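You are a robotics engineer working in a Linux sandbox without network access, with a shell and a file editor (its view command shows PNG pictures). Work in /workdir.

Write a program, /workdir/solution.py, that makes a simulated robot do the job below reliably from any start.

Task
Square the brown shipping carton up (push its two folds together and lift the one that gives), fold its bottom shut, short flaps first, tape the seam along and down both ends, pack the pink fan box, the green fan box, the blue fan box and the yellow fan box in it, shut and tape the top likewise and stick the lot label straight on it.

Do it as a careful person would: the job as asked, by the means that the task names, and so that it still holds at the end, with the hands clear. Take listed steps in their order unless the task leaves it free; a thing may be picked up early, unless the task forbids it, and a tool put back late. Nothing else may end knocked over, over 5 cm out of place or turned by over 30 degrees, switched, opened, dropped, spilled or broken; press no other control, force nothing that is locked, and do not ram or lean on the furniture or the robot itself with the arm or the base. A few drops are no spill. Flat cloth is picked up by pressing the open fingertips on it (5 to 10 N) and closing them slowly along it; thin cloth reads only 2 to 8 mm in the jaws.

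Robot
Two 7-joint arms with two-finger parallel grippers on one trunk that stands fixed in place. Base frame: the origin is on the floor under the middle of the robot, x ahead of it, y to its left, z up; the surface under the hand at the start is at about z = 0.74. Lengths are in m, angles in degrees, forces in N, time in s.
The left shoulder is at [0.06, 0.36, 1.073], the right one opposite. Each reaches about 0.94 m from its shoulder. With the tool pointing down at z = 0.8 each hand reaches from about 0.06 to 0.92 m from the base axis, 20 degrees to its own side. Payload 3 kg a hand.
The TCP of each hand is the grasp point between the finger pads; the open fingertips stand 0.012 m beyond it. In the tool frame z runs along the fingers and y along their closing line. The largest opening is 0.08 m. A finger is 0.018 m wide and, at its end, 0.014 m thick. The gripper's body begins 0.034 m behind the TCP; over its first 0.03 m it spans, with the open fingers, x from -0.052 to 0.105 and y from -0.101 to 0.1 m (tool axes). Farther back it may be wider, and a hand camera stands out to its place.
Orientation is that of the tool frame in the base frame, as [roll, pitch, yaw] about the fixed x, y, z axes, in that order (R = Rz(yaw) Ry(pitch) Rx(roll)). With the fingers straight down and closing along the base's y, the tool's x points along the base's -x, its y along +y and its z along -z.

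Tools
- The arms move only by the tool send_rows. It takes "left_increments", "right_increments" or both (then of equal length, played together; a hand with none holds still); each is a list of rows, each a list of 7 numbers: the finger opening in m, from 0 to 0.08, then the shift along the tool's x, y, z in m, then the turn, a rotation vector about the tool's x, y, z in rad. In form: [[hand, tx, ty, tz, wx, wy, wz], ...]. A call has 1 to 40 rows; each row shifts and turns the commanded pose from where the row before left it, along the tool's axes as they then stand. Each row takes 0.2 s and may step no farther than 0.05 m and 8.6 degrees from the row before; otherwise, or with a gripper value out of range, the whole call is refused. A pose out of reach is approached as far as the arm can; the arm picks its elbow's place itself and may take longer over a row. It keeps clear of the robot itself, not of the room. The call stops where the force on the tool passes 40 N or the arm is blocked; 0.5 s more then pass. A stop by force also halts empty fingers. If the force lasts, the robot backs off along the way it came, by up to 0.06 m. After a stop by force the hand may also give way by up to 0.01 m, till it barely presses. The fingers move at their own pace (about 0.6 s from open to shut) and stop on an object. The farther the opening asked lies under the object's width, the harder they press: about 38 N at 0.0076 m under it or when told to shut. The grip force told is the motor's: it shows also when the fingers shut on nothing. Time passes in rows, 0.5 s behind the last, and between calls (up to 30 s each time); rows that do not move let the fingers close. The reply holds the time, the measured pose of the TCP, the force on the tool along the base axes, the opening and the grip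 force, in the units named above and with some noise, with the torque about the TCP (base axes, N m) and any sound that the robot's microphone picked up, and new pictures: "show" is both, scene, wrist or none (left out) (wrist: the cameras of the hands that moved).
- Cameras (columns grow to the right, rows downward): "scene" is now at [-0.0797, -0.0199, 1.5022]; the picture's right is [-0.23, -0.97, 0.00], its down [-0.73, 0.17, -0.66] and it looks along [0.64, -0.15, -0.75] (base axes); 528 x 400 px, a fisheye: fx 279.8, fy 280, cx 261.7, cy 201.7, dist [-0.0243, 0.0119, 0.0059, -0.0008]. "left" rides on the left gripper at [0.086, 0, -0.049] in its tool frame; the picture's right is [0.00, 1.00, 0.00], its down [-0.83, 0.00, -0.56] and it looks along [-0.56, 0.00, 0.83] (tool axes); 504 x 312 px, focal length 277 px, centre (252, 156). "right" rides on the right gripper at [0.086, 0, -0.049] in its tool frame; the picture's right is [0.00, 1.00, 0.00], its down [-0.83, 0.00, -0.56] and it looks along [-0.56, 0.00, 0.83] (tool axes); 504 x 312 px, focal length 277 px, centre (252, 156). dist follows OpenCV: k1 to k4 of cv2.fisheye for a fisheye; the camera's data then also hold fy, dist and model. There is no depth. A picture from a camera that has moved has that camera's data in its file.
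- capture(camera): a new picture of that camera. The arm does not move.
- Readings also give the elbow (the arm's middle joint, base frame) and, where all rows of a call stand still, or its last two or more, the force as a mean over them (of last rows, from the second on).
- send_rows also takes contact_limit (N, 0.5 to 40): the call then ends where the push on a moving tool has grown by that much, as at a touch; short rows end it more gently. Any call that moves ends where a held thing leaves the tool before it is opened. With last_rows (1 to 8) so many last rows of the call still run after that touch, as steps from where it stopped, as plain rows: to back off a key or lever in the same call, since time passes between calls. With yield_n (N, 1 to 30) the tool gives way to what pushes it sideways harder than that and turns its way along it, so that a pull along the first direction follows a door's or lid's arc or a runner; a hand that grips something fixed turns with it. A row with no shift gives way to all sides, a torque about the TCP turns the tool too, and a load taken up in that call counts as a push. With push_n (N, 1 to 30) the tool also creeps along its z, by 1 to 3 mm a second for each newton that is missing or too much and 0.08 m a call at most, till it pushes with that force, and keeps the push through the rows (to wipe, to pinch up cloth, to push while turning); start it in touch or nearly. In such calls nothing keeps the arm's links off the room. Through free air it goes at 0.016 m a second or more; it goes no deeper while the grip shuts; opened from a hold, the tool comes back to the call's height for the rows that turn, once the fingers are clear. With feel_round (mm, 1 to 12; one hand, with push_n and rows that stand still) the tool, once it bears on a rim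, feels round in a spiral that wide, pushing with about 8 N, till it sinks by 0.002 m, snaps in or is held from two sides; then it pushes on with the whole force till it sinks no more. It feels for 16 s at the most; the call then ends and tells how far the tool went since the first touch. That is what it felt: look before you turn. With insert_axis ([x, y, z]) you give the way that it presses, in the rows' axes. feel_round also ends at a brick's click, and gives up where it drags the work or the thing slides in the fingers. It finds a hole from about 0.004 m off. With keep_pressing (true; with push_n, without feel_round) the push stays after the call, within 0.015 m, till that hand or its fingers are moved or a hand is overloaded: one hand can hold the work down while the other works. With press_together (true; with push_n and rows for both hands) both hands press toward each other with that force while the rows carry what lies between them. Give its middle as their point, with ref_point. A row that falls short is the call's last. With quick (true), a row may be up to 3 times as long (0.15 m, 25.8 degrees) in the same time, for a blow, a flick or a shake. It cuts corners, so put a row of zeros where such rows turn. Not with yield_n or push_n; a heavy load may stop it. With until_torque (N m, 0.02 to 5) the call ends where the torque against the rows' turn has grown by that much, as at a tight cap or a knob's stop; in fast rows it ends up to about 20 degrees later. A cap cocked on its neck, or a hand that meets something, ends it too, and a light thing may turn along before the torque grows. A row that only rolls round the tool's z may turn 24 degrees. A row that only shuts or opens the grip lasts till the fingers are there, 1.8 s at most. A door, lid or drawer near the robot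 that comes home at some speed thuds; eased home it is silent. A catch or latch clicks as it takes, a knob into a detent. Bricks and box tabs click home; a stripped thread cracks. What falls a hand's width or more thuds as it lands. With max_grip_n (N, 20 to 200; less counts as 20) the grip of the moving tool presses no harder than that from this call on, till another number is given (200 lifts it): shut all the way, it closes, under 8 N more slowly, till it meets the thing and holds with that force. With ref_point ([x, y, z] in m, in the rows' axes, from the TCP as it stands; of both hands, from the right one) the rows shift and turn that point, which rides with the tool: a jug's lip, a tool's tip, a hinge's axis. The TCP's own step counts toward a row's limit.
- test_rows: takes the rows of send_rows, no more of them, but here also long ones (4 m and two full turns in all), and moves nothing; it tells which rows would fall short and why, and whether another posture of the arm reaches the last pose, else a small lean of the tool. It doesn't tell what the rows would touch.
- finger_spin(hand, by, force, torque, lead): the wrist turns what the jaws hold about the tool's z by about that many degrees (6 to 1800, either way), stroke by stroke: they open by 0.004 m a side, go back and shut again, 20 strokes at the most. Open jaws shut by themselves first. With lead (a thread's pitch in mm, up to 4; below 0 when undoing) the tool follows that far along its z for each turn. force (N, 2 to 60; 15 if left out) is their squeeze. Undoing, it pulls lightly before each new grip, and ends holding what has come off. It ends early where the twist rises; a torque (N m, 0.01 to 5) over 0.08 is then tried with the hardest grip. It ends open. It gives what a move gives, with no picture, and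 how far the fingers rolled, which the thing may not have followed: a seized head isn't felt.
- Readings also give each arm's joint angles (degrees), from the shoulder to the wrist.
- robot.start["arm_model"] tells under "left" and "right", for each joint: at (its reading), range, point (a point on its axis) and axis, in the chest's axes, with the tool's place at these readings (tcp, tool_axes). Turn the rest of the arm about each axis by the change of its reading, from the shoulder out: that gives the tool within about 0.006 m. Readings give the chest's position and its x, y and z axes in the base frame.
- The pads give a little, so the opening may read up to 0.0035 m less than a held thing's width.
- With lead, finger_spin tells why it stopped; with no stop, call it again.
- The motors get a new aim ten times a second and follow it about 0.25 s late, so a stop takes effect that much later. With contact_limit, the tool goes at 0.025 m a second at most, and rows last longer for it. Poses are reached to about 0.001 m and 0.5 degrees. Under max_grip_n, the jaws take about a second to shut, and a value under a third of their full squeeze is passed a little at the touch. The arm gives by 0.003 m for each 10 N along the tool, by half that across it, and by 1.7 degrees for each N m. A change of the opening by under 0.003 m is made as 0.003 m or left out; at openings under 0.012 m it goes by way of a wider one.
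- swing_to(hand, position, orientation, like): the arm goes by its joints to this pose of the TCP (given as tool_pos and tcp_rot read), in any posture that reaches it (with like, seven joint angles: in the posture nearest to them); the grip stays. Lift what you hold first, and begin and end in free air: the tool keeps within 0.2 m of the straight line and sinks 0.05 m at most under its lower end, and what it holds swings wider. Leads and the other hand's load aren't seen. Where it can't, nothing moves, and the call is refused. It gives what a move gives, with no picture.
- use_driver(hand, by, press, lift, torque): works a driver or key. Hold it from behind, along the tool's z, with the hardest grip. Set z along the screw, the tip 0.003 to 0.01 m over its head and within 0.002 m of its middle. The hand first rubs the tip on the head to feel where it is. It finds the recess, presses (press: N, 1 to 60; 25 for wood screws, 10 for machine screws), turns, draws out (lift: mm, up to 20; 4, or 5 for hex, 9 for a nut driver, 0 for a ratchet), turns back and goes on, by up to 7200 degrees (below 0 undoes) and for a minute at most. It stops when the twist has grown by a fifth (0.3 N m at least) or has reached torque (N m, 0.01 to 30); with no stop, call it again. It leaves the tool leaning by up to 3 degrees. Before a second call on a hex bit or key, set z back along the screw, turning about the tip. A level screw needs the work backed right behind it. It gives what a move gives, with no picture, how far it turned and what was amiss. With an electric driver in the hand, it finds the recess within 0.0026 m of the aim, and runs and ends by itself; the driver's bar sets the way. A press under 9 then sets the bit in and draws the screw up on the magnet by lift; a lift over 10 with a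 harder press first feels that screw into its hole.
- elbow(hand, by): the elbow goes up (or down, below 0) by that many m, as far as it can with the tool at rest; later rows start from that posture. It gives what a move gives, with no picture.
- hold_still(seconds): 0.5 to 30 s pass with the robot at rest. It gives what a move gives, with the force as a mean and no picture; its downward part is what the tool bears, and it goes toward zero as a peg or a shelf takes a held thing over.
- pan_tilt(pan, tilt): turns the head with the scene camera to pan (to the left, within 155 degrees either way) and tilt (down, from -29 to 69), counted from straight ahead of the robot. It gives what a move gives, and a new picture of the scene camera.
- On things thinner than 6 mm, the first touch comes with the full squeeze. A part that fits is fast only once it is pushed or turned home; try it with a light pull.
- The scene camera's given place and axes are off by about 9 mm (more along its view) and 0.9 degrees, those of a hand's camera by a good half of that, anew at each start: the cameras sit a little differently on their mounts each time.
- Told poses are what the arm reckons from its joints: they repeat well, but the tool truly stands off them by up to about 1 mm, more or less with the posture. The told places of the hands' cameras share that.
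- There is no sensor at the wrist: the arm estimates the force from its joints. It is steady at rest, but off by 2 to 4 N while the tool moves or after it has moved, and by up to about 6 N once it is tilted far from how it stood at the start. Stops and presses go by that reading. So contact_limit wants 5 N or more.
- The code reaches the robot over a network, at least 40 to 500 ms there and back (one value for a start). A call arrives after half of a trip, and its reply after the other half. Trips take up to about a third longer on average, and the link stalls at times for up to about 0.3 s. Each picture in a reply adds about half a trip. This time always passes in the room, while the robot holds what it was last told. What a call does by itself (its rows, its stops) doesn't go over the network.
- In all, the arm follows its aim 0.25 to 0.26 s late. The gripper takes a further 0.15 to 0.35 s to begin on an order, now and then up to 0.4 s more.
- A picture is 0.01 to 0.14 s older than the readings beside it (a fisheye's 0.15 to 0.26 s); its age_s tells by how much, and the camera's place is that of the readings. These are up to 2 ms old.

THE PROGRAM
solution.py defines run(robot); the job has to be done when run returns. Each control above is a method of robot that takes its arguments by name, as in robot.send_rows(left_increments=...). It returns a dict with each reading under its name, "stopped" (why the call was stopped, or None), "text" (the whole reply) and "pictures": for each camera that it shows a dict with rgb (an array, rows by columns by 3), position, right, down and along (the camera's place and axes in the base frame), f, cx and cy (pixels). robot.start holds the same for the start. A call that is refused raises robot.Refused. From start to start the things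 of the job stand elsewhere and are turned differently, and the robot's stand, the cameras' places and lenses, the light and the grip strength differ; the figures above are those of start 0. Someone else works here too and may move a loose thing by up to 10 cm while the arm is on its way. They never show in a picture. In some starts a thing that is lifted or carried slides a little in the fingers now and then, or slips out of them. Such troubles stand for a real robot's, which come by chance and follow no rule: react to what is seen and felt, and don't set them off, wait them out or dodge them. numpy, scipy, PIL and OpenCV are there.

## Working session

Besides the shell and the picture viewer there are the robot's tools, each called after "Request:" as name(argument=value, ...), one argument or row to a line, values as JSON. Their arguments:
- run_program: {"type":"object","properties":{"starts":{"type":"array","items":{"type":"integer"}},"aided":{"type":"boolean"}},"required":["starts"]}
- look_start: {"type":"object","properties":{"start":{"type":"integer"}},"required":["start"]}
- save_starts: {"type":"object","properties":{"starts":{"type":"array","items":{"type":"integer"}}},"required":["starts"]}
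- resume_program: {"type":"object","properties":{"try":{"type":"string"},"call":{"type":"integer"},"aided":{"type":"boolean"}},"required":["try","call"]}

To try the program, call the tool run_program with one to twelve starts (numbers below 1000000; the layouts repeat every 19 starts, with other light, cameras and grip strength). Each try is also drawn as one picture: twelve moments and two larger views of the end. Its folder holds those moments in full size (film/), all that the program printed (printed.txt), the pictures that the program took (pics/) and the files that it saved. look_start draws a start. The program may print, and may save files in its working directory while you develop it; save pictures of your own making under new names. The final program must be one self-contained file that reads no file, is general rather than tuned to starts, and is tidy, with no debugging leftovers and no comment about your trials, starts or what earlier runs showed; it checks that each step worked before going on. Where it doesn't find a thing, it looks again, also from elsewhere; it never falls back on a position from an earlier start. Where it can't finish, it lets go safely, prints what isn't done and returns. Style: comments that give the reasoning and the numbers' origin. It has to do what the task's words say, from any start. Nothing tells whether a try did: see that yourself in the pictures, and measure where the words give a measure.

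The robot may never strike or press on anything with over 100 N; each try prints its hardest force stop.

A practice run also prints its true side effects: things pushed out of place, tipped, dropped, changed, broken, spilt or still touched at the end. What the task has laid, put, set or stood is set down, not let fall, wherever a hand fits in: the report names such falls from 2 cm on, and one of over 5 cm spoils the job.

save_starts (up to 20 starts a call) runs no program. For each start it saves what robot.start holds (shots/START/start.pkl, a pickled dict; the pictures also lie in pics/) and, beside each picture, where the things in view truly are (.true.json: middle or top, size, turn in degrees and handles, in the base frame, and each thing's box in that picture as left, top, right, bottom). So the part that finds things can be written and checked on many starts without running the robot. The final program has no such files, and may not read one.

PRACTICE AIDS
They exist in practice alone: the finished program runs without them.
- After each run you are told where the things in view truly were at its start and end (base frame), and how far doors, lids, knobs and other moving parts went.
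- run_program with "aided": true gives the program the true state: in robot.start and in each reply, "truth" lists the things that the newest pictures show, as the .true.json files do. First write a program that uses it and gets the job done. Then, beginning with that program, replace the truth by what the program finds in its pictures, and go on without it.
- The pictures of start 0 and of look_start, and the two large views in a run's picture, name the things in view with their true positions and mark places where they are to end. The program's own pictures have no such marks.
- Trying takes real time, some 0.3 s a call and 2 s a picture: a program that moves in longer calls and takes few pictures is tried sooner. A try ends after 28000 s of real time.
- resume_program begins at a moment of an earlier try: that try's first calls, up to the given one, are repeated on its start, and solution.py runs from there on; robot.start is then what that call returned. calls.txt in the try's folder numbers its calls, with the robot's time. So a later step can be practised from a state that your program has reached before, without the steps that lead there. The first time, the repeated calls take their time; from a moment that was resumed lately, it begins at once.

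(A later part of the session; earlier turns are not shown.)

```bash
cd /workdir; cat src/e_poses.py; cat x3.py; cat dbg.py; cat ex.py; cat dev.py
```

```text
# ---------------------------------------------------------------- the hands' poses for each piece of work
# In these, `side` is +1 for the left hand or end and -1 for the right one. A finger's edge is 0.009 from its middle.

EDGE = 0.009
CLEAR_Z = 1.1  # hands swing about above the leaflet and the carton's tallest stance, both about 1.01
PARK = {"left": Pose(np.array([0.40, 0.40, 1.14]), down(-50)), "right": Pose(np.array([0.36, -0.58, 1.16]), down(40))}


def gaze(target, yaw, distance, lean=0):
    """Turns the hand's camera, which looks 34 degrees off the fingers, on a point."""
    R = down(yaw, lean)
    return Pose(target - distance * leaning(heading(yaw), 34 + lean) - R @ [0.086, 0, -0.049], R, 0.08)


def watching(side, spot, height=0.87):
    """Sees the carton, top and end wall, from beyond one end, and leaves the head its view."""
    return gaze(np.append(spot[:2], height), spot[2] + 90 + 90 * side, 0.42, 8)


def dragging(hand, point):
    """Shut fingers on a point, leaning away from the shoulder for more reach."""
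    away = heading(bearing(point - SHOULDER[hand]))
    return tip_at(point, frame(leaning(away, 20), away), 0.0, -EDGE)


def at_fold(side, spot, along, height, lean, flank):
    """A point of the fingers' flank (x, z in the tool's frame) at a fold of the carton; the hand leans to the left."""
    middle, e, f = axes(spot, height)
    R = frame(leaning(-e, lean), side * e)
    return Pose(middle + e * along - f * 0.015 - R @ [flank[0], 0, flank[1]], R, 0.04)


END_WALL, RAISED = 0.17, 72  # up to this angle of the end walls the left fingertips have room at the lower fold


def lower_wall(angle):
    """How far along the flat carton's e the lower wall's middle lies once the end walls stand at an angle."""
    return 0.0815 - END_WALL * (1 - cosd(min(angle, RAISED)))


def leaning_over(spot, angle, radius=0.1695):
    """The right hand on the tube's upper right edge, with the end walls at an angle; `spot` is the flat carton's.

    The fingers just touch at a radius of 0.1745 round the lower right edge; less presses the tube onto the table.
    """
    along = lower_wall(RAISED) - 0.12 - radius * cosd(angle - 4)
    return at_fold(-1, spot, along, TABLE + BOARD + radius * sind(angle - 4), 30, (0, 0))


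def raising(side, spot, angle, squeeze, up=0.0):
    """The right fold goes straight up while the left hand follows the other; beyond RAISED it goes over to the left.

    From 40 degrees on the hands lean: the left one stays clear of its wall, the right one comes to rest on its edge.
    Past 81 degrees the left hand backs off, but still keeps the tube from sliding away.
    """
    lean = min(30, max(0, angle - 40))
    if side > 0:
        along = lower_wall(angle) + 0.1225 + 0.0014 * max(0, angle - 81)
        # Leaning fingertips that rub on the table dig in, so they rise by 0.002 once the wall gives them a hold.
        height = np.interp(angle, (20, 40), (0.7415, 0.7435)) + 2 * EDGE * sind(0.8 * lean)
        pose = at_fold(1, spot, along, height, 0.8 * lean, (-EDGE, 0.012))
    elif angle <= RAISED:
        pose = at_fold(-1, spot, -0.2055, max(0.7535, 0.7475 + END_WALL * sind(angle)), lean, (-EDGE, 0))
    else:
        pose = leaning_over(spot, angle, np.interp(angle, (82, 102), (0.179, 0.1695)))  # pressed sooner, the fold jams
    return pose.moved(Z * up - side * squeeze * heading(spot[2]))


def at_end(side, point, azimuth, roll, half, tilt=6):
    """Fingertips against an end wall, `half` from the middle. Rolling from -90 to 0 turns the near side up.

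    The left hand lags by 15 degrees, which lifts the far end of its body over the label feeder.
    """
    e = heading(azimuth)
    up = rot(e, roll - 15 * (side > 0)) @ Z
    tilt *= cosd(roll)
    R = frame(-side * e * cosd(tilt) - up * sind(tilt), up)
    return tip_at(point + side * e * half + up * EDGE, R, 0.02, EDGE)


class Turn(NamedTuple):
    """A quarter turn: the grip (towards the robot, up) from the carton's middle, and how far beyond the work spot it lands."""
    before: Stance
    after: Stance
    grip: tuple
    beyond: float
    tilt: float  # the hands rise to this as they set the carton down, to keep the wrists off the table's things


TURNS = (Turn(TUBE, BOTTOM_UP, (0.02, 0.061), 0, 6), Turn(BOTTOM_UP, ON_SIDE, (0.02, 0.0235), 0.043, 6),
         Turn(ON_SIDE, UPRIGHT, (0.028, 0.058), 0, 25))
TURN_Z = 1.02  # the carton's far corner swings 0.22 under the grip


def landing(turn, work):
    return np.append(work[:2] + axes(work)[2][:2] * turn.beyond, work[2])


def turn_grips(turn, start, goal):
    near, up = turn.grip
    return (axes(start, turn.before.height + up)[0] - axes(start)[2] * near,
            axes(goal, turn.after.height + near + 0.0005)[0] + axes(goal)[2] * up)


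# Heights of the short flaps' hinges, of the long flaps' hinges and of the shut flaps' face.
LEVELS = {BOTTOM_UP: (0.923, 0.927, 0.929), UPRIGHT: (0.841, 0.843, 0.845)}
HINGE_ALONG, HINGE_ACROSS = 0.122, 0.087


def inside(spot, z, along, across=0.027, roll=0, opening=None):
    """Fingers down, closing along the seam. At 0.027 across, camera and body just fit between the long flaps."""
    middle, e, f = axes(spot, z)
    return Pose(middle + e * along + f * across, frame(leaning(e, roll), -f), opening)


def on_short_flap(side, spot, inward, height):
    """The back of the inner finger, 0.054 from the TCP, inside and above a short bottom flap's hinge."""
    return inside(spot, LEVELS[BOTTOM_UP][0] + height + 0.012, side * (HINGE_ALONG - inward + 0.054), opening=0.08)


def at_corner(side, spot, inward, height, across, roll, opening=0.08, far=False):
    """From beyond an end, one finger on the short top flap (the near one, or the far one's pad), one by the far flap."""
    middle, e, f = axes(spot, LEVELS[UPRIGHT][0] + height)
    up = rot(e, roll) @ Z
    R = frame(-side * e * cosd(20) - up * sind(20), up)
    finger = (opening / 2 if far else -opening / 2 - 0.014) * np.sign(R[:, 1] @ f)
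    return tip_at(middle + side * e * (HINGE_ALONG - inward) + f * across, R, opening, -EDGE, finger)


def on_long_flap(side, spot, stance, angle, radius=0.062, off=0.0):
    """Fingertips on a long flap that stands at an angle: the left hand has the near one, the right hand the far one.

    Each hand keeps to its own side, for the arms to pass, and they lean apart as their fingertips come together.
    """
    middle, e, f = axes(spot, LEVELS[stance][1])
    inward = side * f
    normal = Z * sind(angle) - inward * cosd(angle)
    tip = middle + side * e * 0.025 - inward * HINGE_ACROSS + (inward * sind(angle) + Z * cosd(angle)) * radius
    R = rot(normal, 15 * cosd(angle)) @ frame(leaning(inward, min(25, 5 + angle / 3)), -inward)
    return tip_at(tip + normal * (0.002 + off), R, 0.06, -EDGE if angle < 65 else EDGE)


def holding(spot, stance, height, along=-0.07, yaw=57):
    """The left hand astride the seam, a finger on each long flap, leaning out of the gun's way."""
    middle, e, _ = axes(spot, LEVELS[stance][2] + height)
    away = -heading(spot[2] + yaw)
    return tip_at(middle + e * along, frame(leaning(away, 36), away), 0.08, -EDGE)


def standing_by(spot, stance):
    """Where the left hand waits while the gun passes."""
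    return holding(spot, stance, 0.06, 0.05, 50).moved(-0.16 * axes(spot)[2])


# The jaws hold the gun's handle; a `hold` is the gun's pitch in them and the TCP's x and z in the gun's frame.
NOMINAL_HOLD = (66, -0.133, 0)
NOSE, ROLLER, ROLLER_RADIUS = np.array([0.1535, -0.017, -0.029]), np.array([0.1415, -0.0505, 0]), 0.012
LEFT_LEG, RIGHT_LEG = 0.045, 0.065  # with the roller so far down the ends, the tape runs about 0.05 down each


def gun_holding(hold):
    return Pose(np.array([hold[1], -0.017, hold[2]]), rot(Y, -hold[0]) @ down(0), 0.0)


def pivoting(spot, hold, pitch):
    """The hand on the handle while the gun, nose on the table, is pitched up and turns in the loose jaws.

    The last third of the turn comes from leaning the hand instead, which saves reach.
    """
    turned, lean = rot(Z, spot[2]), max(0, pitch - 15) * 0.4
    nose = place(NOSE + Z * GUN_Z, spot)
    return Pose(nose + turned @ rot(Y, pitch - lean) @ (gun_holding(hold).position - NOSE), down(spot[2], lean), 0.0)


def rolling(spot, stance, hold, along, height, pitch, normal=0, push=0):
    """The gun's roller at a place beside the carton, pressing with `push` on a face whose normal is given as an angle
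    (0 left end, 90 top, 180 right end). The gun's nose points along e at a pitch of 0 and down at -90.
    """
    middle, e, f = axes(spot, LEVELS[stance][2] + height)
    roller, outward = middle + e * along, e * cosd(normal) + Z * sind(normal)
    gun, hand = rot(f, pitch) @ np.column_stack([e, Z, f]), gun_holding(hold)
    position = roller + gun @ (hand.position - ROLLER)
    # Measured give in m per N: the arm's, and mainly the wrist's, across the long lever of the gun.
    soft = np.cross(f, unit(roller - position))
    give = 0.0004 * Z * outward[2] + 0.0003 * outward + 0.0029 * soft * (soft @ outward)
    return Pose(position - push * give, gun @ hand.R, 0.0)


def gun_approach(spot, stance, hold):
    """From the right, over the raised flaps, to beside the left end. It starts nearer the robot, to stay in reach."""
    way = ((-0.27, 0.04, -55, 0.1), (-0.15, 0.08, -55, 0.06), (0, 0.08, -55, 0), (0.17, 0.075, -60, 0), (0.19, 0, -70, 0),
           (0.18, -LEFT_LEG, -80, 0))
    return [rolling(spot, stance, hold, *key).moved(-nearer * axes(spot)[2]) for *key, nearer in way]


# The held gun is shown to the left camera above the work, where both arms reach well. The camera looks along the
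# side plate, which then hides nothing.
SHOWING = {"left": gaze(np.array([0.36, -0.31, 1.19]), -105, 0.3, 21),
           "right": rolling((0.36, -0.2, 90), BOTTOM_UP, NOMINAL_HOLD, -0.06, 0.11, -55)}

# A `grip` on a fan box: camera at its tail (0) or head (180), TCP beyond its middle, lean, TCP's height.
PACKING_GRIPS = [(flip, 0.018, 0, 0.771) for flip in (0, 180)]
OTHER_GRIPS = [(flip, offset, lean, z) for lean in (0, 12, -12, 24, -24) for z in (0.771, 0.776)
               for offset in (0.016, -0.016, 0.034, -0.034) for flip in (0, 180)]


def on_box(spot, grip):
    flip, offset, lean, z = grip
    return Pose(np.append(spot[:2], z) + heading(spot[2] + flip) * offset, down(spot[2] + flip, lean), 0.066)


def box_holding(values):
    """The hand in a box's frame: the TCP beyond its middle, the TCP's height, and how far the box has tilted."""
    return on_box((0, 0, 0), (0, values[0], values[2], values[1]))


def with_label(tip, direction, slope, opening):
    """Fingers along a direction and sloping down, one above and one below the label; the camera is on their right."""
    return tip_at(tip, frame(leaning(direction, 90 - slope), np.cross(direction, Z)), opening)


def peeling(label, pulled, opening=0.0):
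    """Pinches the label 0.015 in from its loose end and peels it at 50 degrees; `pulled` is below 0 on the way in."""
    middle, u, _ = axes(label, LABEL_Z + 0.006)
    way = u if pulled < 0 else u * (1 - cosd(50)) + Z * sind(50)
    return with_label(middle - u * (LABEL_HALF[0] - 0.015) + way * pulled, u, 36 + min(6, max(0, pulled * 400)), opening)


LABEL_ACROSS = 0.043  # the middle of the far top flap, where the leaflet shows the label


def laying(spot, along, height, opening=0.0):
    middle, e, f = axes(spot, LEVELS[UPRIGHT][2] + height)
    return with_label(middle + f * LABEL_ACROSS + e * along, -e, 55, opening)


def dabbing(spot, along, height):
    middle, e, f = axes(spot, LEVELS[UPRIGHT][2] + height)
    return tip_at(middle + f * LABEL_ACROSS + e * along, frame(leaning(e, 25), -e), 0.03, EDGE)
def exp(job):
    global NOMINAL_HOLD
    rig=job.rig; radius=ROLLER_RADIUS; wall=HALF_LENGTH+radius
    def H():
        rig.picture('scene'); T=_T['red tape gun']; P=rig.pose('right'); c,h=(np.array(T['centre'])-P.position)@P.R,(np.array(T['handles'][0])-P.position)@P.R
        a=math.degrees(math.atan2((c-h)[2],-(c-h)[0])); m=-(rot(Y,-a)@down(0)@c); return np.array([a,m[0],m[2],c[1]])
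    def P(tag):
        heard=str(rig.readings.get('heard',''))[:30]; rig.readings['heard']=''
        rig.wait(1.5); F=rig.force('right'); th=H(); m,e,f=axes(job.carton,0.929); A=np.array([e,f,Z])
        LOG('P',tag,'F',(A@F).round(1),'L%.1f'%(e@rig.force('left')),'hold %.1f x %.0f cy %.0f o %.1f'%(th[0],th[1]*1000,th[3]*1000,rig.opening('right')*1000),heard)
    NOMINAL_HOLD=hold=(85,-0.124,0)
    job.park("right"); job.pick_gun(); rig.grip('right',0,29); LOG('P grip',rig.readings['right_finger_force'])
    rig.move(right=rig.aim["right"].moved(Z*0.06),step=0.015)
    for seat in (0,1):
        if seat:
            hold=H()[:3]; turned=rot(Z,job.gun[2]); base=np.array([job.gun[0],job.gun[1],TABLE+radius]); G=turned@rot(Y,90)
            def standing(h,up,o): g=gun_holding(h); return Pose(base+Z*up+G@(g.position-ROLLER),G@g.R,o)
            rig.move(right=[standing(hold,0.15,0),standing(hold,0.02,0)],step=0.03); P('over')
            rig.move(right=standing(hold,0,0),step=0.004); P('stands')
            rig.grip('right',0.0255); P('open')
            for x in (-0.124,-0.119,-0.116,-0.113): rig.move(right=standing((90,x,0),0,0.0255),step=0.002,turn=2,loose=True); P(x)
            rig.grip('right',0,29); P('shut'); rig.move(right=rig.aim["right"].moved(Z*0.06),step=0.015); P('up')
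        hold=H()[:3]
        rig.move(right=gun_approach(job.carton,job.stance,hold)[0],step=0.025)
        gun,holder=partial(rolling,job.carton,job.stance,hold),partial(holding,job.carton,job.stance)
        job.fly(left=standing_by(job.carton,job.stance),wrist=-175)
        rig.move(right=gun_approach(job.carton,job.stance,hold),step=0.03)
        rig.move(left=holder(0.06,yaw=50),step=0.02); rig.move(left=[holder(-0.008,yaw=50),holder(-0.014)],step=0.005,turn=3)
        for d in (-0.008,0.01,0.02,0.03,0.04): rig.move(right=gun(wall-d,-0.04,-80),step=0.005); P(('left',d))
        rig.move(right=[gun(wall+0.03,-0.04,-80),gun(wall+0.03,0.08,-70)],step=0.01); P('back')
        rig.move(left=[holder(0.02),standing_by(job.carton,job.stance)],step=0.02)
        rig.move(right=[gun(0,0.08,-55),gun(-0.17,0.05,-38),gun(-0.17,-0.04,-38)],step=0.03)
        rig.move(left=holder(0.02,0.02),step=0.02); rig.move(left=holder(-0.016,0.02),step=0.004)
        for d in (-0.012,0.005,0.015,0.025,0.035): rig.move(right=gun(-wall+d,-0.04+d*0.8,-38),step=0.005); P(('right',d))
        rig.move(right=gun(-wall-0.09,-RIGHT_LEG,-38),step=0.008); P('back')
        rig.move(right=gun_approach(job.carton,job.stance,hold)[0],left=holder(0.03,0.02))


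# ---- development only
import sys, pickle, os, base64, traceback, time
np.set_printoptions(precision=4, suppress=True, linewidth=200)
_log = None
def LOG(*a):
    print(*a, file=_log, flush=True)
_n = [0]
def _wrap(cls, name):
    def deco(f):
        orig = getattr(cls, name); setattr(cls, name, lambda self, *a, **k: f(orig, self, *a, **k))
    return deco
def _truth(rig):
    t = rig.readings.get('truth') or []
    return {x['name']: x for x in (t['things'] if isinstance(t, dict) else t)}
_T = {}; _P = [0]
@_wrap(Rig, 'picture')
def _(orig, self, name):
    p = orig(self, name); R = self.readings
    tag = f"p{_n[0]:03d}_{name}"; _n[0] += 1
    pickle.dump(dict(name=name, data=p.data, joints={h: self.joints(h) for h in HANDS}, opening={h: self.opening(h) for h in HANDS},
                     pose={h: tuple(self.pose(h)) for h in HANDS}, truth=R.get('truth'), clock=R['clock'],
                     cams={n: (c.cast, c.error.copy()) for n, c in self.cameras.items()}), open(tag + '.pkl', 'wb'))
    _P[0] = self.pose('right'); p.tag = tag; _T.update(_truth(self))
    return p
@_wrap(Rig, 'call')
def _(orig, self, control, **k):
    try: r = orig(self, control, **k)
    except self.robot.Refused as e:
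        LOG('  REFUSED', control, e); raise
    if control != 'capture':
        fr = [f for f in traceback.extract_stack() if f.name not in ('_', '<lambda>', 'move', 'go', 'swing', 'call', 'grip', 'wait')][-2:]
        hs = [h for h in HANDS if h + '_increments' in k or k.get('hand') == h or control == 'hold_still']
        LOG(f"  {r['clock']:.1f} {control[:5]} {fr[0].name}>{fr[1].name}:{fr[1].lineno}", *[f"{h[0].upper()} {np.round(r[h + '_tool_pos'], 3)} F{np.round(r[h + '_contact_force']).astype(int)} o{r[h + '_opening']:.3f} J{np.round(r[h + '_joint angles']).astype(int)}" for h in hs],
            str(r.get('heard', ''))[:60], 'STOP ' + r['stopped'] if r['stopped'] else '', *[f'SHORT {key} {r[key]}' for key in r if 'out of reach' in key])
    return r
_fit = fit
def fit(things, pictures, *a, **k):
    _fit(things, pictures, *a, **k)
    for t in things:
        name = {'card': 'brown shipping carton', 'gun': 'red tape gun', 'white': 'lot label'}.get(t.colour, t.colour + ' fan box'); T = _T.get(name, {})
        extra = ' '.join(f"{''.join(w[0] for w in n[22:].split())}={x['now']}" for n, x in sorted(_T.items()) if 'now' in x and t.colour == 'card')
        if t.colour == 'gun' and len(t.values) == 3 and t.spread[0] > 1 and T:
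            P = _P[0]; c, h = (np.array(T['centre']) - P.position) @ P.R, (np.array(T['handles'][0]) - P.position) @ P.R
            a = math.degrees(math.atan2((c - h)[2], -(c - h)[0])); m = -(rot(Y, -a) @ down(0) @ c)
            extra = f'TRUEHOLD {a:.1f} {m[0]:.4f} {m[2]:.4f}'
        LOG('FIT', t.colour, [getattr(p, 'tag', '')[:6] for p in pictures][:3], t.values.round(4), f'm{t.match:.2f} n{t.evidence}', '| true', T.get('centre'), T.get('yaw'), T.get('tilt'), extra)
@_wrap(Job, 'let_go')
def _(orig, self):
    LOG('LETGO', traceback.format_exc().strip().splitlines()[-1][-200:], [f'{f.name}:{f.lineno}' for f in traceback.extract_tb(sys.exc_info()[2])][1:4]); orig(self)
def run(robot):
    global _log
    _log = open('log.txt', 'w')
    job = Job(robot); steps = job.steps(); first = 0
    if RESUME:
        first, state, cams, aims = pickle.loads(base64.b64decode(RESUME))
        job.__dict__.update(state); job.stance = job.stance and Stance(*job.stance)
        for n, (cast, error) in cams.items(): job.rig.cameras[n].cast, job.rig.cameras[n].error = cast, error
        for h in HANDS: job.rig.aim[h] = job.rig.aim[h].opened(aims[h])
    for i, (name, step) in enumerate(steps):
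        if i < first: continue
        pickle.dump((job.rig.readings['clock'], (i, {k: tuple(v) if isinstance(v, Stance) else v for k, v in job.__dict__.items() if k not in ('rig', 'pictures')}, {n: (c.cast, c.error) for n, c in job.rig.cameras.items()}, {h: job.rig.aim[h].opening for h in HANDS})), open(f'state{i}.pkl', 'wb'))
        if i >= UNTIL: break
        LOG('STEP', i, name, job.rig.readings['clock'], 'cpu', round(time.process_time()), 'carton', job.carton, 'work', job.work)
        try: job.attempt(step) if hasattr(job, 'attempt') else step()
        except Trouble as e:
            LOG('TROUBLE', e); print('TROUBLE in', i, name, ':', e)
            return
    print('all steps done', job.rig.readings['clock'])
#!/usr/bin/env python
"""ex.py file [run_dir step]: solution.py = S + dbg + an experiment (defines exp(job))"""
import sys,subprocess
subprocess.run(['./dev.py','99',*sys.argv[2:]],cwd='/workdir')
s=open('/workdir/solution.py').read()
s=s.replace("    for i, (name, step) in enumerate(steps):\n        if i < first","    LOG('STEP 0'); return exp(job)\n    for i, (name, step) in enumerate(steps):\n        if i < first")
open('/workdir/solution.py','w').write(s+'\n'+open(sys.argv[1]).read())
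#!/usr/bin/env python
"""dev.py [until] [run_dir step]: builds solution.py with the development wrapper"""
import sys,subprocess,pickle,base64,re
subprocess.run('./mk.sh',cwd='/workdir')
a=sys.argv[1:]; until=int(a[0]) if a else 99; res=None
if len(a)>1:
    clock,st=pickle.load(open(f'/workdir/runs/{a[1]}/state{a[2]}.pkl','rb')); res=base64.b64encode(pickle.dumps(st)).decode()
    L=[l.split() for l in open(f'/workdir/runs/{a[1]}/calls.txt') if l[0].isdigit()]
    print('call',min(L,key=lambda l:abs(float(l[1])-clock)),clock)
open('/workdir/solution.py','w').write(open('/workdir/S.py').read()+open('/workdir/dbg.py').read()+f'\nRESUME={res!r}\nUNTIL={until}\n')
```

```bash
cd /workdir; sed -n 278,420p src/g_job.py
```

```text
        self.measure()

    def make_room(self):
        """Chooses where to work, clears that of boxes and brings the flat carton to where it can be squared up."""
        blocks = self.fixed_blocks()
        self.work = plan_work(self.table, self.label, blocks)
        for _ in range(5):
            goal = plan_squaring(self.carton, self.work, self.table, blocks)
            way = [goal] if apart(goal, self.carton) < 0.008 else plan_drag(self.carton, goal, self.table, blocks)
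            swept = [flat_rims(a + (b - a) * share) for a, b in zip(way, way[1:]) for share in np.linspace(0.2, 1, 5)]
            self.clear_away(*swept, *squaring_uses(goal, self.work), *work_uses(self.work))
            if len(way) == 1:
                return
            self.drag(way[1], 0.7455)  # 0.003 to 0.007 into the card, which the arms' give makes 9 to 19 N
        raise Trouble("the flat carton could not be brought to a free place")

    # ------------------------------------------------------------ squaring and turning

    def square_up(self):
        """The creases spring back by some 45 degrees, so the walls are bent to 135, or farther if that was too little."""
        if self.stance is None:
            self.make_room()
        bend = 135
        for _ in range(4):
            if self.stance and self.skew < 5:
                return
            self.raise_fold(bend)
            if self.skew < 20:
                bend = min(155, bend + self.skew)
        raise Trouble("the carton does not stay square")

    def raise_fold(self, bend):
        """Pushes the two folds together and lifts the right one, which gives; a leaning tube is taken up where it stands."""
        rig, start, flat = self.rig, 0, self.carton
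        if self.stance:
            start = 90 - self.skew
            flat = shifted(self.carton, END_WALL / 2 * cosd(start) - lower_wall(start))

        def folds(*keys):
            return both(raising, *[(flat, *key) for key in keys])

        self.fly(**folds((start, -0.014, 0.1), (start, -0.012, 0.025)))
        self.confirm()
        rig.move(**folds((start, -0.008)), step=0.005)
        self.carton, self.stance, self.skew = shifted(flat, lower_wall(RAISED)), TUBE, 0
        # 0.009 of squeeze from each side is about 23 N, enough to start the buckling; less holds the fold later.
        rig.move(**folds((start, np.interp(start, (10, 25, 76), (0.009, 0.004, 0)))), step=0.002)
        way = ((4, 0.009), (10, 0.009), (15, 0.006), (25, 0.004), (40, 0.003), (50, 0.002), (60, 0.002), (RAISED, 0.002),
               (76, 0), (82, 0), (90, 0), (102, 0))
        rig.move(**folds(*[key for key in way if key[0] > start]), step=0.004)
        rig.move(left=[raising(1, flat, 102, -out, up) for out, up in ((0.02, 0.01), (0.05, 0.1), (0.13, 0.25))], step=0.02)
        rig.move(right=[leaning_over(flat, a) for a in np.linspace(102, bend, 6)], step=0.005)
        rig.wait(6)
        rig.move(right=[leaning_over(flat, a, 0.1775) for a in np.linspace(bend, 90, 6)] + [leaning_over(flat, 80, 0.2145)], step=0.006)
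        self.measure()

    def turn(self, turn):
        """Takes the carton between the hands by its end walls and turns its near side up."""
        if self.stance == turn.after:
            return
        rig, start, goal = self.rig, self.carton, landing(turn, self.work)
        self.clear_away(*turn_uses(turn, start, goal, turn.tilt), *work_uses(self.work))
        first, last = turn_grips(turn, start, goal)

        def high(point, z=TURN_Z):
            return np.append(point[:2], z)

        self.fly(**both(at_end, (high(first, CLEAR_Z), start[2], -90, 0.19), (high(first), start[2], -90, 0.15), (first, start[2], -90, 0.14)))
        self.confirm()
        rig.move(**both(at_end, (first, start[2], -90, 0.131)), step=0.005)
        free = rig.force("left") - rig.force("right")
        # Each hand is sent 0.006 into its wall, which the arms' give makes about 13 N.
        rig.move(**both(at_end, (first, start[2], -90, 0.1175)), step=0.003)
        if (rig.force("left") - rig.force("right") - free) @ heading(start[2]) / 2 < 6:
            raise Trouble("the hands did not feel the carton between them")
        rig.move(**both(at_end, (first + Z * 0.02, start[2], -90, 0.1175)), step=0.01)
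        turning = [(high(first + (last - first) * share), start[2] + (goal[2] - start[2]) * share, 90 * share - 90, 0.1175)
                   for share in np.linspace(0, 1, 19)]
        rig.move(**both(at_end, *turning, (last + Z * 0.035, goal[2], 0, 0.1175)), step=0.02)
        rig.move(**both(at_end, *[(last + Z * 0.035 * (1 - share), goal[2], 0, 0.1175, 6 + (turn.tilt - 6) * min(1, share * 1.15))
                                  for share in np.linspace(0, 1, 13)[1:]]), step=0.003)
        rig.move(**both(at_end, (last, goal[2], 0, 0.13, turn.tilt)), step=0.004)
        self.carton, self.stance, self.flaps = goal, turn.after, OPEN
        rig.move(**both(at_end, (last, goal[2], 0, 0.145, turn.tilt), (high(last, 1.0), goal[2], 0, 0.16, turn.tilt),
                        (high(last, CLEAR_Z), goal[2], 0, 0.2, 30)))
        self.measure()

    # ------------------------------------------------------------ flaps

    def fold_short_flaps(self):
        """A flap springs back by about 49 degrees, so each is held at 136, deep in the empty carton."""
        def keys(*pairs):
            return both(on_short_flap, *[(self.carton, *pair) for pair in pairs])

        self.fly(**keys((-0.02, 0.17), (-0.015, 0.1)))
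        self.confirm()
        self.rig.move(**keys((-0.015, 0.07), (0, 0.07), (0.025, 0.063), (0.045, 0.048), (0.057, 0.025), (0.06, 0.002)), step=0.008)
        deep = (0.06, -0.03), (0.05, -0.033), (0.042, -0.036), (0.036, -0.038)
        self.rig.move(**keys(*deep), step=0.004)
        self.rig.wait(12)
        self.rig.move(**keys(*deep[-2::-1], (0.06, 0.01)), step=0.006)
        self.rig.move(**keys((0.06, 0.06), (0.03, 0.15)))
        self.flaps = (85, 0, 85, 0)
        self.measure()
        if min(self.flaps[::2]) < 60:
            raise Trouble("a short flap has not stayed down")

    def long_flap_path(self, side, *keys):
        return [on_long_flap(side, self.carton, self.stance, *key) for key in keys]

    def fly_over_long_flaps(self, angles):
        """Each hand comes from its own end to above its long flap, which stands at an angle."""
        poses = {hand: on_long_flap(SIDE[hand], self.carton, self.stance, angle, off=0.02) for hand, angle in zip(HANDS, angles)}
        self.fly(**{hand: pose.moved(Z * 0.16 + heading(self.carton[2]) * 0.12 * SIDE[hand]) for hand, pose in poses.items()})
        return {hand: [pose.moved(Z * 0.1), pose] for hand, pose in poses.items()}

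    def release_long_flaps(self):
        """After a while under the fingers the flaps stay at about 50 degrees, low enough for one hand to press both."""
        self.rig.wait(10)
        _, e, f = axes(self.carton)
        self.rig.move(**{hand: [self.rig.aim[hand].moved(Z * 0.1 - f * 0.03 * side + e * out * side) for out in (0, 0.12)]
                         for hand, side in SIDE.items()}, step=0.015)
        self.flaps = FOLDED
        self.measure()
        if min(self.flaps[::2]) < 60 or min(self.flaps[1::2]) < 40:
            raise Trouble("the flaps have not stayed folded")

    def fold_long_flaps(self):
        for hand, descent in self.fly_over_long_flaps((0, 0)).items():
            self.rig.move(**{hand: descent})
        keys = [(angle,) for angle in range(0, 61, 10)] + [(angle, 0.047) for angle in (66, 75, 84)]
        self.rig.move(**{hand: self.long_flap_path(side, *keys) for hand, side in SIDE.items()}, step=0.008)
        self.release_long_flaps()

    def fold_short_top_flaps(self):
        """The boxes leave no room to overbend the short flaps. So one finger of each hand holds its short flap down
        while the other draws the far long flap over both; that flap then keeps them down.
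        """
        rig = self.rig

        def corners(*keys):
            return both(at_corner, *[(self.carton, *key) for key in keys])
```

```bash
cd /workdir; cat src/c_rig.py; cat src/f_plan.py
```

```text
# ---------------------------------------------------------------- moving the robot

class Pose(NamedTuple):
    """A hand's place, orientation and opening; an opening of None stays as it is."""
    position: np.ndarray
    R: np.ndarray
    opening: float = None

    def moved(self, shift):
        return self._replace(position=self.position + shift)

    def raised(self, z):
        return self.moved(Z * (z - self.position[2]))

    def opened(self, opening):
        return self._replace(opening=opening)


def tip_at(point, R, opening, x=0.0, y=0.0):
    """The pose that puts a point (x, y) of the plane of the fingertips at `point`."""
    return Pose(point - R @ [x, y, 0.012], R, opening)


def increment(start, goal):
    """The row that leads from one pose to another."""
    spin = Rotation.from_matrix(start.R.T @ goal.R).as_rotvec()
    opening = start.opening if goal.opening is None else goal.opening
    return [float(value) for value in (opening, *((goal.position - start.position) @ start.R), *spin)]


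def between(start, goal, share):
    opening, *row = increment(start, goal)
    shift, spin = np.reshape(row, (2, 3)) * share
    return Pose(start.position + start.R @ shift, start.R @ cv2.Rodrigues(spin)[0], opening)


# Among the things a hand sinks by no more than this a row: with the stop's delay, a blow then stays under 85 N.
SINK = 0.011


class Touched(Trouble):
    """A move with a contact limit has met something."""


class Dropped(Trouble):
    """What a hand held has left it."""


class Rig:
    """The robot's calls, in terms of poses in the base frame."""

    def __init__(self, robot):
        self.robot, self.readings = robot, dict(robot.start)
        self.aim = {hand: self.pose(hand) for hand in HANDS}
        self.cameras = {name: Camera(name) for name in ("scene", *HANDS)}

    def call(self, control, **arguments):
        reply = getattr(self.robot, control)(**arguments)
        self.readings.update(reply)
        return reply

    def pose(self, hand):
        R = Rotation.from_euler("xyz", self.readings[hand + "_tcp_rot"], degrees=True).as_matrix()
        return Pose(np.array(self.readings[hand + "_tool_pos"]), R, min(0.08, max(0.0, self.opening(hand))))

    def opening(self, hand):
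        return self.readings[hand + "_opening"]

    def joints(self, hand):
        return np.array(self.readings[hand + "_joint angles"])

    def force(self, hand):
        return np.array(self.readings[hand + "_contact_force"])

    def wait(self, seconds):
        self.call("hold_still", seconds=seconds)

    def move(self, left=None, right=None, step=0.04, turn=7.5, loose=False, **options):
        """Straight moves through poses, both hands' in step, by at most `step` m and `turn` degrees a row.

        Any stop is trouble, except with `loose` that something has left the jaws.
        """
        paths = {hand: [path] if isinstance(path, Pose) else list(path)
                 for hand, path in zip(HANDS, (left, right)) if path is not None}
        poses = {hand: [self.aim[hand]] for hand in paths}
        for i in range(max(map(len, paths.values()))):
            legs = {hand: (poses[hand][-1], path[min(i, len(path) - 1)]) for hand, path in paths.items()}
            sizes = [np.linalg.norm(np.reshape(increment(*leg)[1:], (2, 3)), axis=1) for leg in legs.values()]
            sinking = [start.position[2] - goal.position[2] for start, goal in legs.values() if goal.position[2] < 1.05]
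            count = max(1, math.ceil(max(*np.max(sizes, 0) / [step, math.radians(turn)], max(sinking, default=0) / SINK) - 1e-6))
            for hand, leg in legs.items():
                poses[hand] += [between(*leg, (k + 1) / count) for k in range(count)]
        while len(poses[hand]) > 1:
            rows = {hand + "_increments": [increment(*pair) for pair in zip(way, way[1:41])] for hand, way in poses.items()}
            reply = self.call("send_rows", **rows, **options)
            stop = reply["stopped"] or next((key for key in reply if "out of reach" in key), None)
            row = re.search(r"row (\d+)", stop or "")
            poses = {hand: way[min(int(row[1]) if row else 40, len(way) - 1):] for hand, way in poses.items()}
            for hand, way in poses.items():
                self.aim[hand] = self.pose(hand).opened(way[0].opening) if stop else way[0]
            if stop and loose and "left the tool" in stop:
                return self.move(**poses, step=step, turn=turn, loose=loose, **options)
            if stop:
                kind = Touched if "as much as was asked" in stop else Dropped if "left the tool" in stop else Trouble
                raise kind(f"a move ended early ({stop})")

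    def grip(self, hand, opening, force=200):
        """Opens or shuts the fingers, with at most this force, and gives the opening they come to."""
        self.move(**{hand: [self.aim[hand].opened(opening)] * 6}, max_grip_n=force, loose=True)
        return self.opening(hand)

    def swing(self, hand, pose, like):
        """Goes through free air to a pose, in the posture nearest to some joint angles. The opening stays."""
        def go(position, R, joints):
            angles = Rotation.from_matrix(R).as_euler("xyz", degrees=True)
            try:
                reply = self.call("swing_to", hand=hand, position=position.tolist(), orientation=angles.tolist(), like=joints.tolist())
            except self.robot.Refused:
                return False
            self.aim[hand] = self.pose(hand).opened(self.aim[hand].opening)
            if reply["stopped"]:
                raise Trouble(f"the {hand} arm was stopped: {reply['stopped']}")
            return True

        if go(pose.position, pose.R, like):
            return
        # A wide change of the wrist strays too far from the straight line: stop half way, fingers down.
        ends = np.array([self.pose(hand).position, pose.position])
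        middle = np.append(ends.mean(0)[:2], ends[:, 2].max() + 0.03)
        stops = [(down(yaw), joints) for yaw in range(0, 360, 15) for joints, _ in postures(hand, middle, down(yaw))[:1]]
        stops.sort(key=lambda stop: abs(stop[1] - (like + self.joints(hand)) / 2).sum())
        if not any(go(middle, *stop) and go(pose.position, pose.R, like) for stop in stops[:3]):
            raise Trouble(f"the {hand} arm finds no way to {pose.position.round(2)}")

    def picture(self, name):
        data = self.call("capture", camera=name)["pictures"][name]
        robot = [arm_spheres(hand, self.joints(hand)) for hand in HANDS] + [hand_spheres(*self.pose(hand)) for hand in HANDS]
        return Picture(self.cameras[name], data, np.concatenate(robot))


# ---------------------------------------------------------------- planning where to work
# A `block` (spot, low corner, high corner) is something to keep clear of. A trial gives a score: 1 or more is at ease,
# 0 or less is impossible.

ROOM, MARGIN = 0.012, 8  # distance from things and from a joint's limit that count as at ease


def feeder_blocks(label):
    return [(label, (-0.028, -0.062, TABLE), (0.087, 0.062, LABEL_Z)), (label, (*-LABEL_HALF, 0.808), (*LABEL_HALF, LABEL_Z))]


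def leaflet_blocks(leaflet):
    return [(leaflet, (0.026 * i, -0.21, TABLE), (0.2, 0.21, TABLE + 0.053 * (i + 1))) for i in range(5)]


def gun_blocks(gun):
    return [(gun, (-0.153, -0.028, TABLE), (0, -0.004, 0.785)), (gun, (-0.02, -0.045, TABLE), (0.092, 0.066, 0.798)),
            (gun, (0.06, -0.064, TABLE), (0.156, 0.02, 0.798))]


def box_block(box):
    return box, (*-BOX_HALF[:2], TABLE), (*BOX_HALF[:2], TABLE + 2 * BOX_HALF[2])


def carton_block(spot, stance, top=None):
    if stance is None:
        return spot, (-FLAT_HALF_LENGTH, -FLAT_HALF_WIDTH, TABLE), (FLAT_HALF_LENGTH, FLAT_HALF_WIDTH, TABLE + 0.013)
    half_width = HALF_WALL + FLAP if stance.on_wall else HALF_WIDTH
    top = top or stance.height + (HALF_WIDTH if stance.on_wall else HALF_WALL + FLAP)
    return spot, (-HALF_LENGTH, -half_width, TABLE), (HALF_LENGTH, half_width, top)


def gap(spheres, blocks):
    least = 1.0
    for spot, low, high in blocks:
        local = (spheres[:, :3] - [spot[0], spot[1], 0]) @ rot(Z, spot[2])
        beyond = np.maximum(low - local, local - high)
        least = min(least, (np.linalg.norm(np.maximum(beyond, 0), axis=1) + np.minimum(beyond.max(1), 0) - spheres[:, 3]).min())
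    return least


def rims(quads):
    """Points along the edges of quads, as spheres without size."""
    points = quads[:, :, None] + (np.roll(quads, -1, 1) - quads)[:, :, None] * np.arange(8)[:, None] / 8
    return np.pad(points.reshape(-1, 3), ((0, 0), (0, 1)))


def filled(use):
    """The spheres that a use of space fills, and the ease of reaching it. A use is (hand, pose) or spheres."""
    if isinstance(use, np.ndarray):
        return use, 1
    hand, pose = use
    joints, margin = posture(hand, pose.position, pose.R)
    spheres = hand_spheres(pose.position, pose.R, 0.08 if pose.opening is None else pose.opening)
    return spheres if joints is None else np.concatenate([spheres, arm_spheres(hand, joints)]), margin / MARGIN


def trials(uses, blocks, room=ROOM):
    for use in uses:
        spheres, ease = filled(use)
        yield min(ease, gap(spheres, blocks) / room)


class NoRoom(Trouble):
    """No candidate passes its trials."""


def best_of(candidates, tried, what, least=0.0):
    """The first candidate that is at ease in all its trials, or else the one whose worst trial is best."""
    best, best_score = None, least
    for candidate in candidates:
        score = 1
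        for trial in tried(candidate):
            score = min(score, trial)
            if score <= best_score:
                break
        else:
            best, best_score = candidate, score
            if score == 1:
                break
    if best is None:
        raise NoRoom(f"there is no room for {what}")
    return best


def depth_on(table, point):
    """How far a point lies inside the table's front and left edges."""
    ahead, left, _ = (np.append(point[:2], 0) - axes(table)[0]) @ rot(Z, table[2])
    return min(ahead, -left)


def turn_uses(turn, start, goal, tilt):
    first, last = turn_grips(turn, start, goal)
    for hand, side in SIDE.items():
        for half in (0.118, 0.145):
            yield hand, at_end(side, last, goal[2], 0, half, tilt)
            yield hand, at_end(side, first, start[2], -90, half)
        yield hand, at_end(side, np.append(last[:2], CLEAR_Z), goal[2], 0, 0.19)
        yield hand, at_end(side, np.append(first[:2], CLEAR_Z), start[2], -90, 0.19)
    for stance, spot in ((turn.before, start), (turn.after, goal)):
        yield rims(made_up(stance, spot).quads())


def work_uses(work):
    """The outermost poses of all that is done at the work spot, but for the label."""
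    for side in (-1, 1):
        yield "left", inside(work, 0.783, side * 0.027, roll=side * 13, opening=0.066)
        yield "left", inside(work, 0.88, side * 0.014, roll=side * 13, opening=0.066)
    yield "left", inside(work, 1.0, 0)
    for turn, following in zip(TURNS[::-1], TURNS[-2::-1]):
        yield from turn_uses(turn, landing(following, work), landing(turn, work), turn.tilt)
    for hand, side in SIDE.items():
        yield hand, at_corner(side, work, 0.024, -0.008, 0.023, -43, 0.02)
        yield hand, at_corner(side, work, 0.024, 0.004, 0.045, -7, 0.064, True)
        yield hand, at_corner(side, work, -0.015, 0.05, 0.023, -25)
        yield hand, on_short_flap(side, work, -0.02, 0.17)
        for stance in LEVELS:
            yield hand, on_long_flap(side, work, stance, 0, off=0.02).moved(Z * 0.1)
            yield hand, on_long_flap(side, work, stance, 84, 0.047)
    for stance in LEVELS:
        for pose in (holding(work, stance, -0.014), holding(work, stance, -0.014, 0.02), standing_by(work, stance)):
            yield "left", pose
        for pose in gun_approach(work, stance, NOMINAL_HOLD):
            yield "right", pose
        for key in ((0.124, 0.012, -80), (-0.112, 0.012, -38), (-0.226, -RIGHT_LEG, -38)):
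            yield "right", rolling(work, stance, NOMINAL_HOLD, *key)


def nose_use(work):
    """The gun's nose where the top tape begins."""
    middle, e, _ = axes(work, LEVELS[UPRIGHT][2] - LEFT_LEG)
    return np.array([(*(middle + e * 0.17 + Z * 0.02), 0.04), (*(middle + e * 0.22 + Z * 0.1), 0.056)])


def flat_rims(spot):
    return rims(place(FLAT_CARTON[[5, 17]], spot))


def squaring_uses(spot, work):
    yield flat_rims(spot)
    for (hand, side), key in itertools.product(SIDE.items(), ((RAISED, 0.002), (0, -0.008))):
        yield hand, raising(side, spot, *key)
    yield "right", leaning_over(spot, 135)
    tube = shifted(spot, lower_wall(RAISED))
    yield from turn_uses(TURNS[0], tube, work, TURNS[0].tilt)
    yield rims(made_up(TUBE, shifted(tube, 0.075), skew=-45).quads())


def spots_near(spot, table, depths, lefts, headings, per_degree):
    """Spots at some depths on the table, the nearest to a wished one first."""
    spots = [np.array([table[0] + depth - (y - table[1]) * math.tan(math.radians(table[2])), y, angle])
             for depth in depths for y in lefts for angle in headings]
    return sorted(spots, key=lambda other: np.linalg.norm((other - spot) * [1, 1, per_degree]))


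def plan_work(table, label, blocks):
    """Where the carton is folded, packed and taped. Turned a little to the right, both arms reach round it best."""
    def tried(work):
        yield (depth_on(table, work) - 0.089) / 0.02
        yield gap(nose_use(work), feeder_blocks(label)) / ROOM
        yield from trials(work_uses(work), blocks)

    spots = spots_near((0.52, -0.2, 70), table, np.arange(0.11, 0.22, 0.02), np.arange(-0.26, -0.03, 0.02), range(65, 91, 5), 0.005)
    return best_of(spots, tried, "the work")


def drag_points(start, goal, share):
    """Where the two hands press on a carton that is dragged; they pass side by side half way."""
    spot = start + (goal - start) * share
    across = heading(80 + (goal[2] - start[2]) * (share - 0.5)) * 0.09
    return {hand: axes(spot)[0] + side * across for hand, side in SIDE.items()}


def plan_drag(start, goal, table, blocks):
    """The spots through which the flat carton is dragged: straight, or by way of one where it has room to turn."""
    leeway = min(ROOM, gap(flat_rims(start), blocks) - 0.002)

    def tried(way):
        for a, b in zip(way, way[1:]):
            for share in np.linspace(0.1, 1, 10):
                yield (gap(flat_rims(a + (b - a) * share), blocks) - leeway) / 0.002 + 1
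                yield min(depth_on(table, point) for point in drag_points(a, b, share).values()) / 0.03

    turning = [shifted((*start[:2], 0), x, y, start[2]) for x in np.arange(-0.16, 0.1, 0.02) for y in np.arange(-0.1, 0.11, 0.02)]
    turning.sort(key=lambda via: np.linalg.norm((via - start)[:2]) + np.linalg.norm((via - goal)[:2]))
    return best_of([[start, goal]] + [[start, via, goal] for via in turning], tried, "dragging the carton")


def plan_squaring(flat, work, table, blocks):
    """The spot nearest to the flat carton at which it can be squared up and then taken between the hands."""
    def tried(spot):
        yield (depth_on(table, spot) - 0.08) / 0.02
        yield from trials(squaring_uses(spot, work), blocks)

    spots = spots_near(flat, table, np.arange(0.1, 0.26, 0.02), np.arange(-0.36, 0, 0.02), range(65, 101, 5), 0.002)
    return best_of([flat, *spots] if 65 <= flat[2] <= 100 else spots, tried, "squaring the carton")


def plan_labelling(carton, label, table, blocks):
    """The spot nearest to the shut carton at which it leaves the hand room to come at the label."""
    def tried(spot):
        yield (depth_on(table, spot) - 0.085) / 0.02
        yield gap(rims(made_up(UPRIGHT, spot, (90,) * 4).quads()), blocks) / ROOM
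        yield from trials([("left", peeling(label, pulled, 0.04)) for pulled in (-0.035, 0)], [carton_block(spot, UPRIGHT, 0.845)])
        yield from trials([("left", laying(spot, 0.042, 0.18)), ("left", laying(spot, 0.032, 0.035)),
                           ("left", laying(spot, 0.09, 0.04)), ("right", dabbing(spot, -0.052, 0))], blocks)

    spots = spots_near(carton, table, np.arange(0.105, 0.24, 0.02), np.arange(-0.44, 0.2, 0.02), [carton[2]], 0)
    return best_of([carton, *spots], tried, "labelling the carton")


def grip_trials(box, grip, blocks):
    pose = on_box(box, grip)
    yield from trials([("left", pose), ("left", pose.raised(0.92))], blocks + [box_block(box)], 0.008)
    yield gap(rims(place(FAN_BOX, box) + Z * 0.05), blocks) / 0.002  # it may lie under the label


def plan_grip(box, grips, blocks):
    return best_of(grips, lambda grip: grip_trials(box, grip, blocks), "the fingers at a fan box", least=0.45)


def plan_slide(box, table, blocks):
    """For a box that the fingers cannot get round: a fingertip's pose on it, and a shift that brings it into the open."""
    leeway = min(0.004, gap(rims(place(FAN_BOX, box)), blocks) - 0.002)

    def tried(shift):
        for share in (1, 0.25, 0.5, 0.75):
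            yield (gap(rims(place(FAN_BOX, box + shift * share)), blocks) - leeway) / 0.002 + 1
        yield min(depth_on(table, corner) for corner in place(FAN_BOX[4], box + shift)) / 0.02
        yield max(min(grip_trials(box + shift, grip, blocks)) for grip in OTHER_GRIPS[:8])

    shift = best_of([heading(a) * way for way in (0.03, 0.05, 0.07, 0.1) for a in range(0, 360, 20)], tried, "sliding a fan box")
    poses = [tip_at(np.append(box[:2], 0.775), down(yaw, lean), 0.0) for lean in (0, 15) for yaw in range(0, 360, 30)]
    return best_of(poses, lambda pose: trials([("left", pose), ("left", pose.moved(shift))], blocks, 0.008), "a finger on a fan box"), shift


def plan_box_place(box, grip, taken, table, blocks):
    """A place for a box that is clear of the spheres `taken` and where it can be picked up for packing."""
    def tried(spot):
        yield min(depth_on(table, corner) for corner in place(FAN_BOX[4], spot)) / 0.02
        yield gap(taken, [box_block(spot)]) / 0.03
        yield gap(rims(place(FAN_BOX, spot)), blocks) / 0.045
        yield from grip_trials(spot, grip, blocks)
        yield from grip_trials(spot, PACKING_GRIPS[grip[0] // 180], blocks)

    spots = [np.array([x, y, angle + grip[0]]) for x in np.arange(0.36, 0.82, 0.03) for y in np.arange(-0.1, 0.5, 0.03)
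             for angle in (0, 90, -90, 180)]
    spots.sort(key=lambda spot: np.linalg.norm((spot - box)[:2]) + 0.0005 * abs(wrap(spot[2] - box[2])))
    return best_of(spots, tried, "a box")
```

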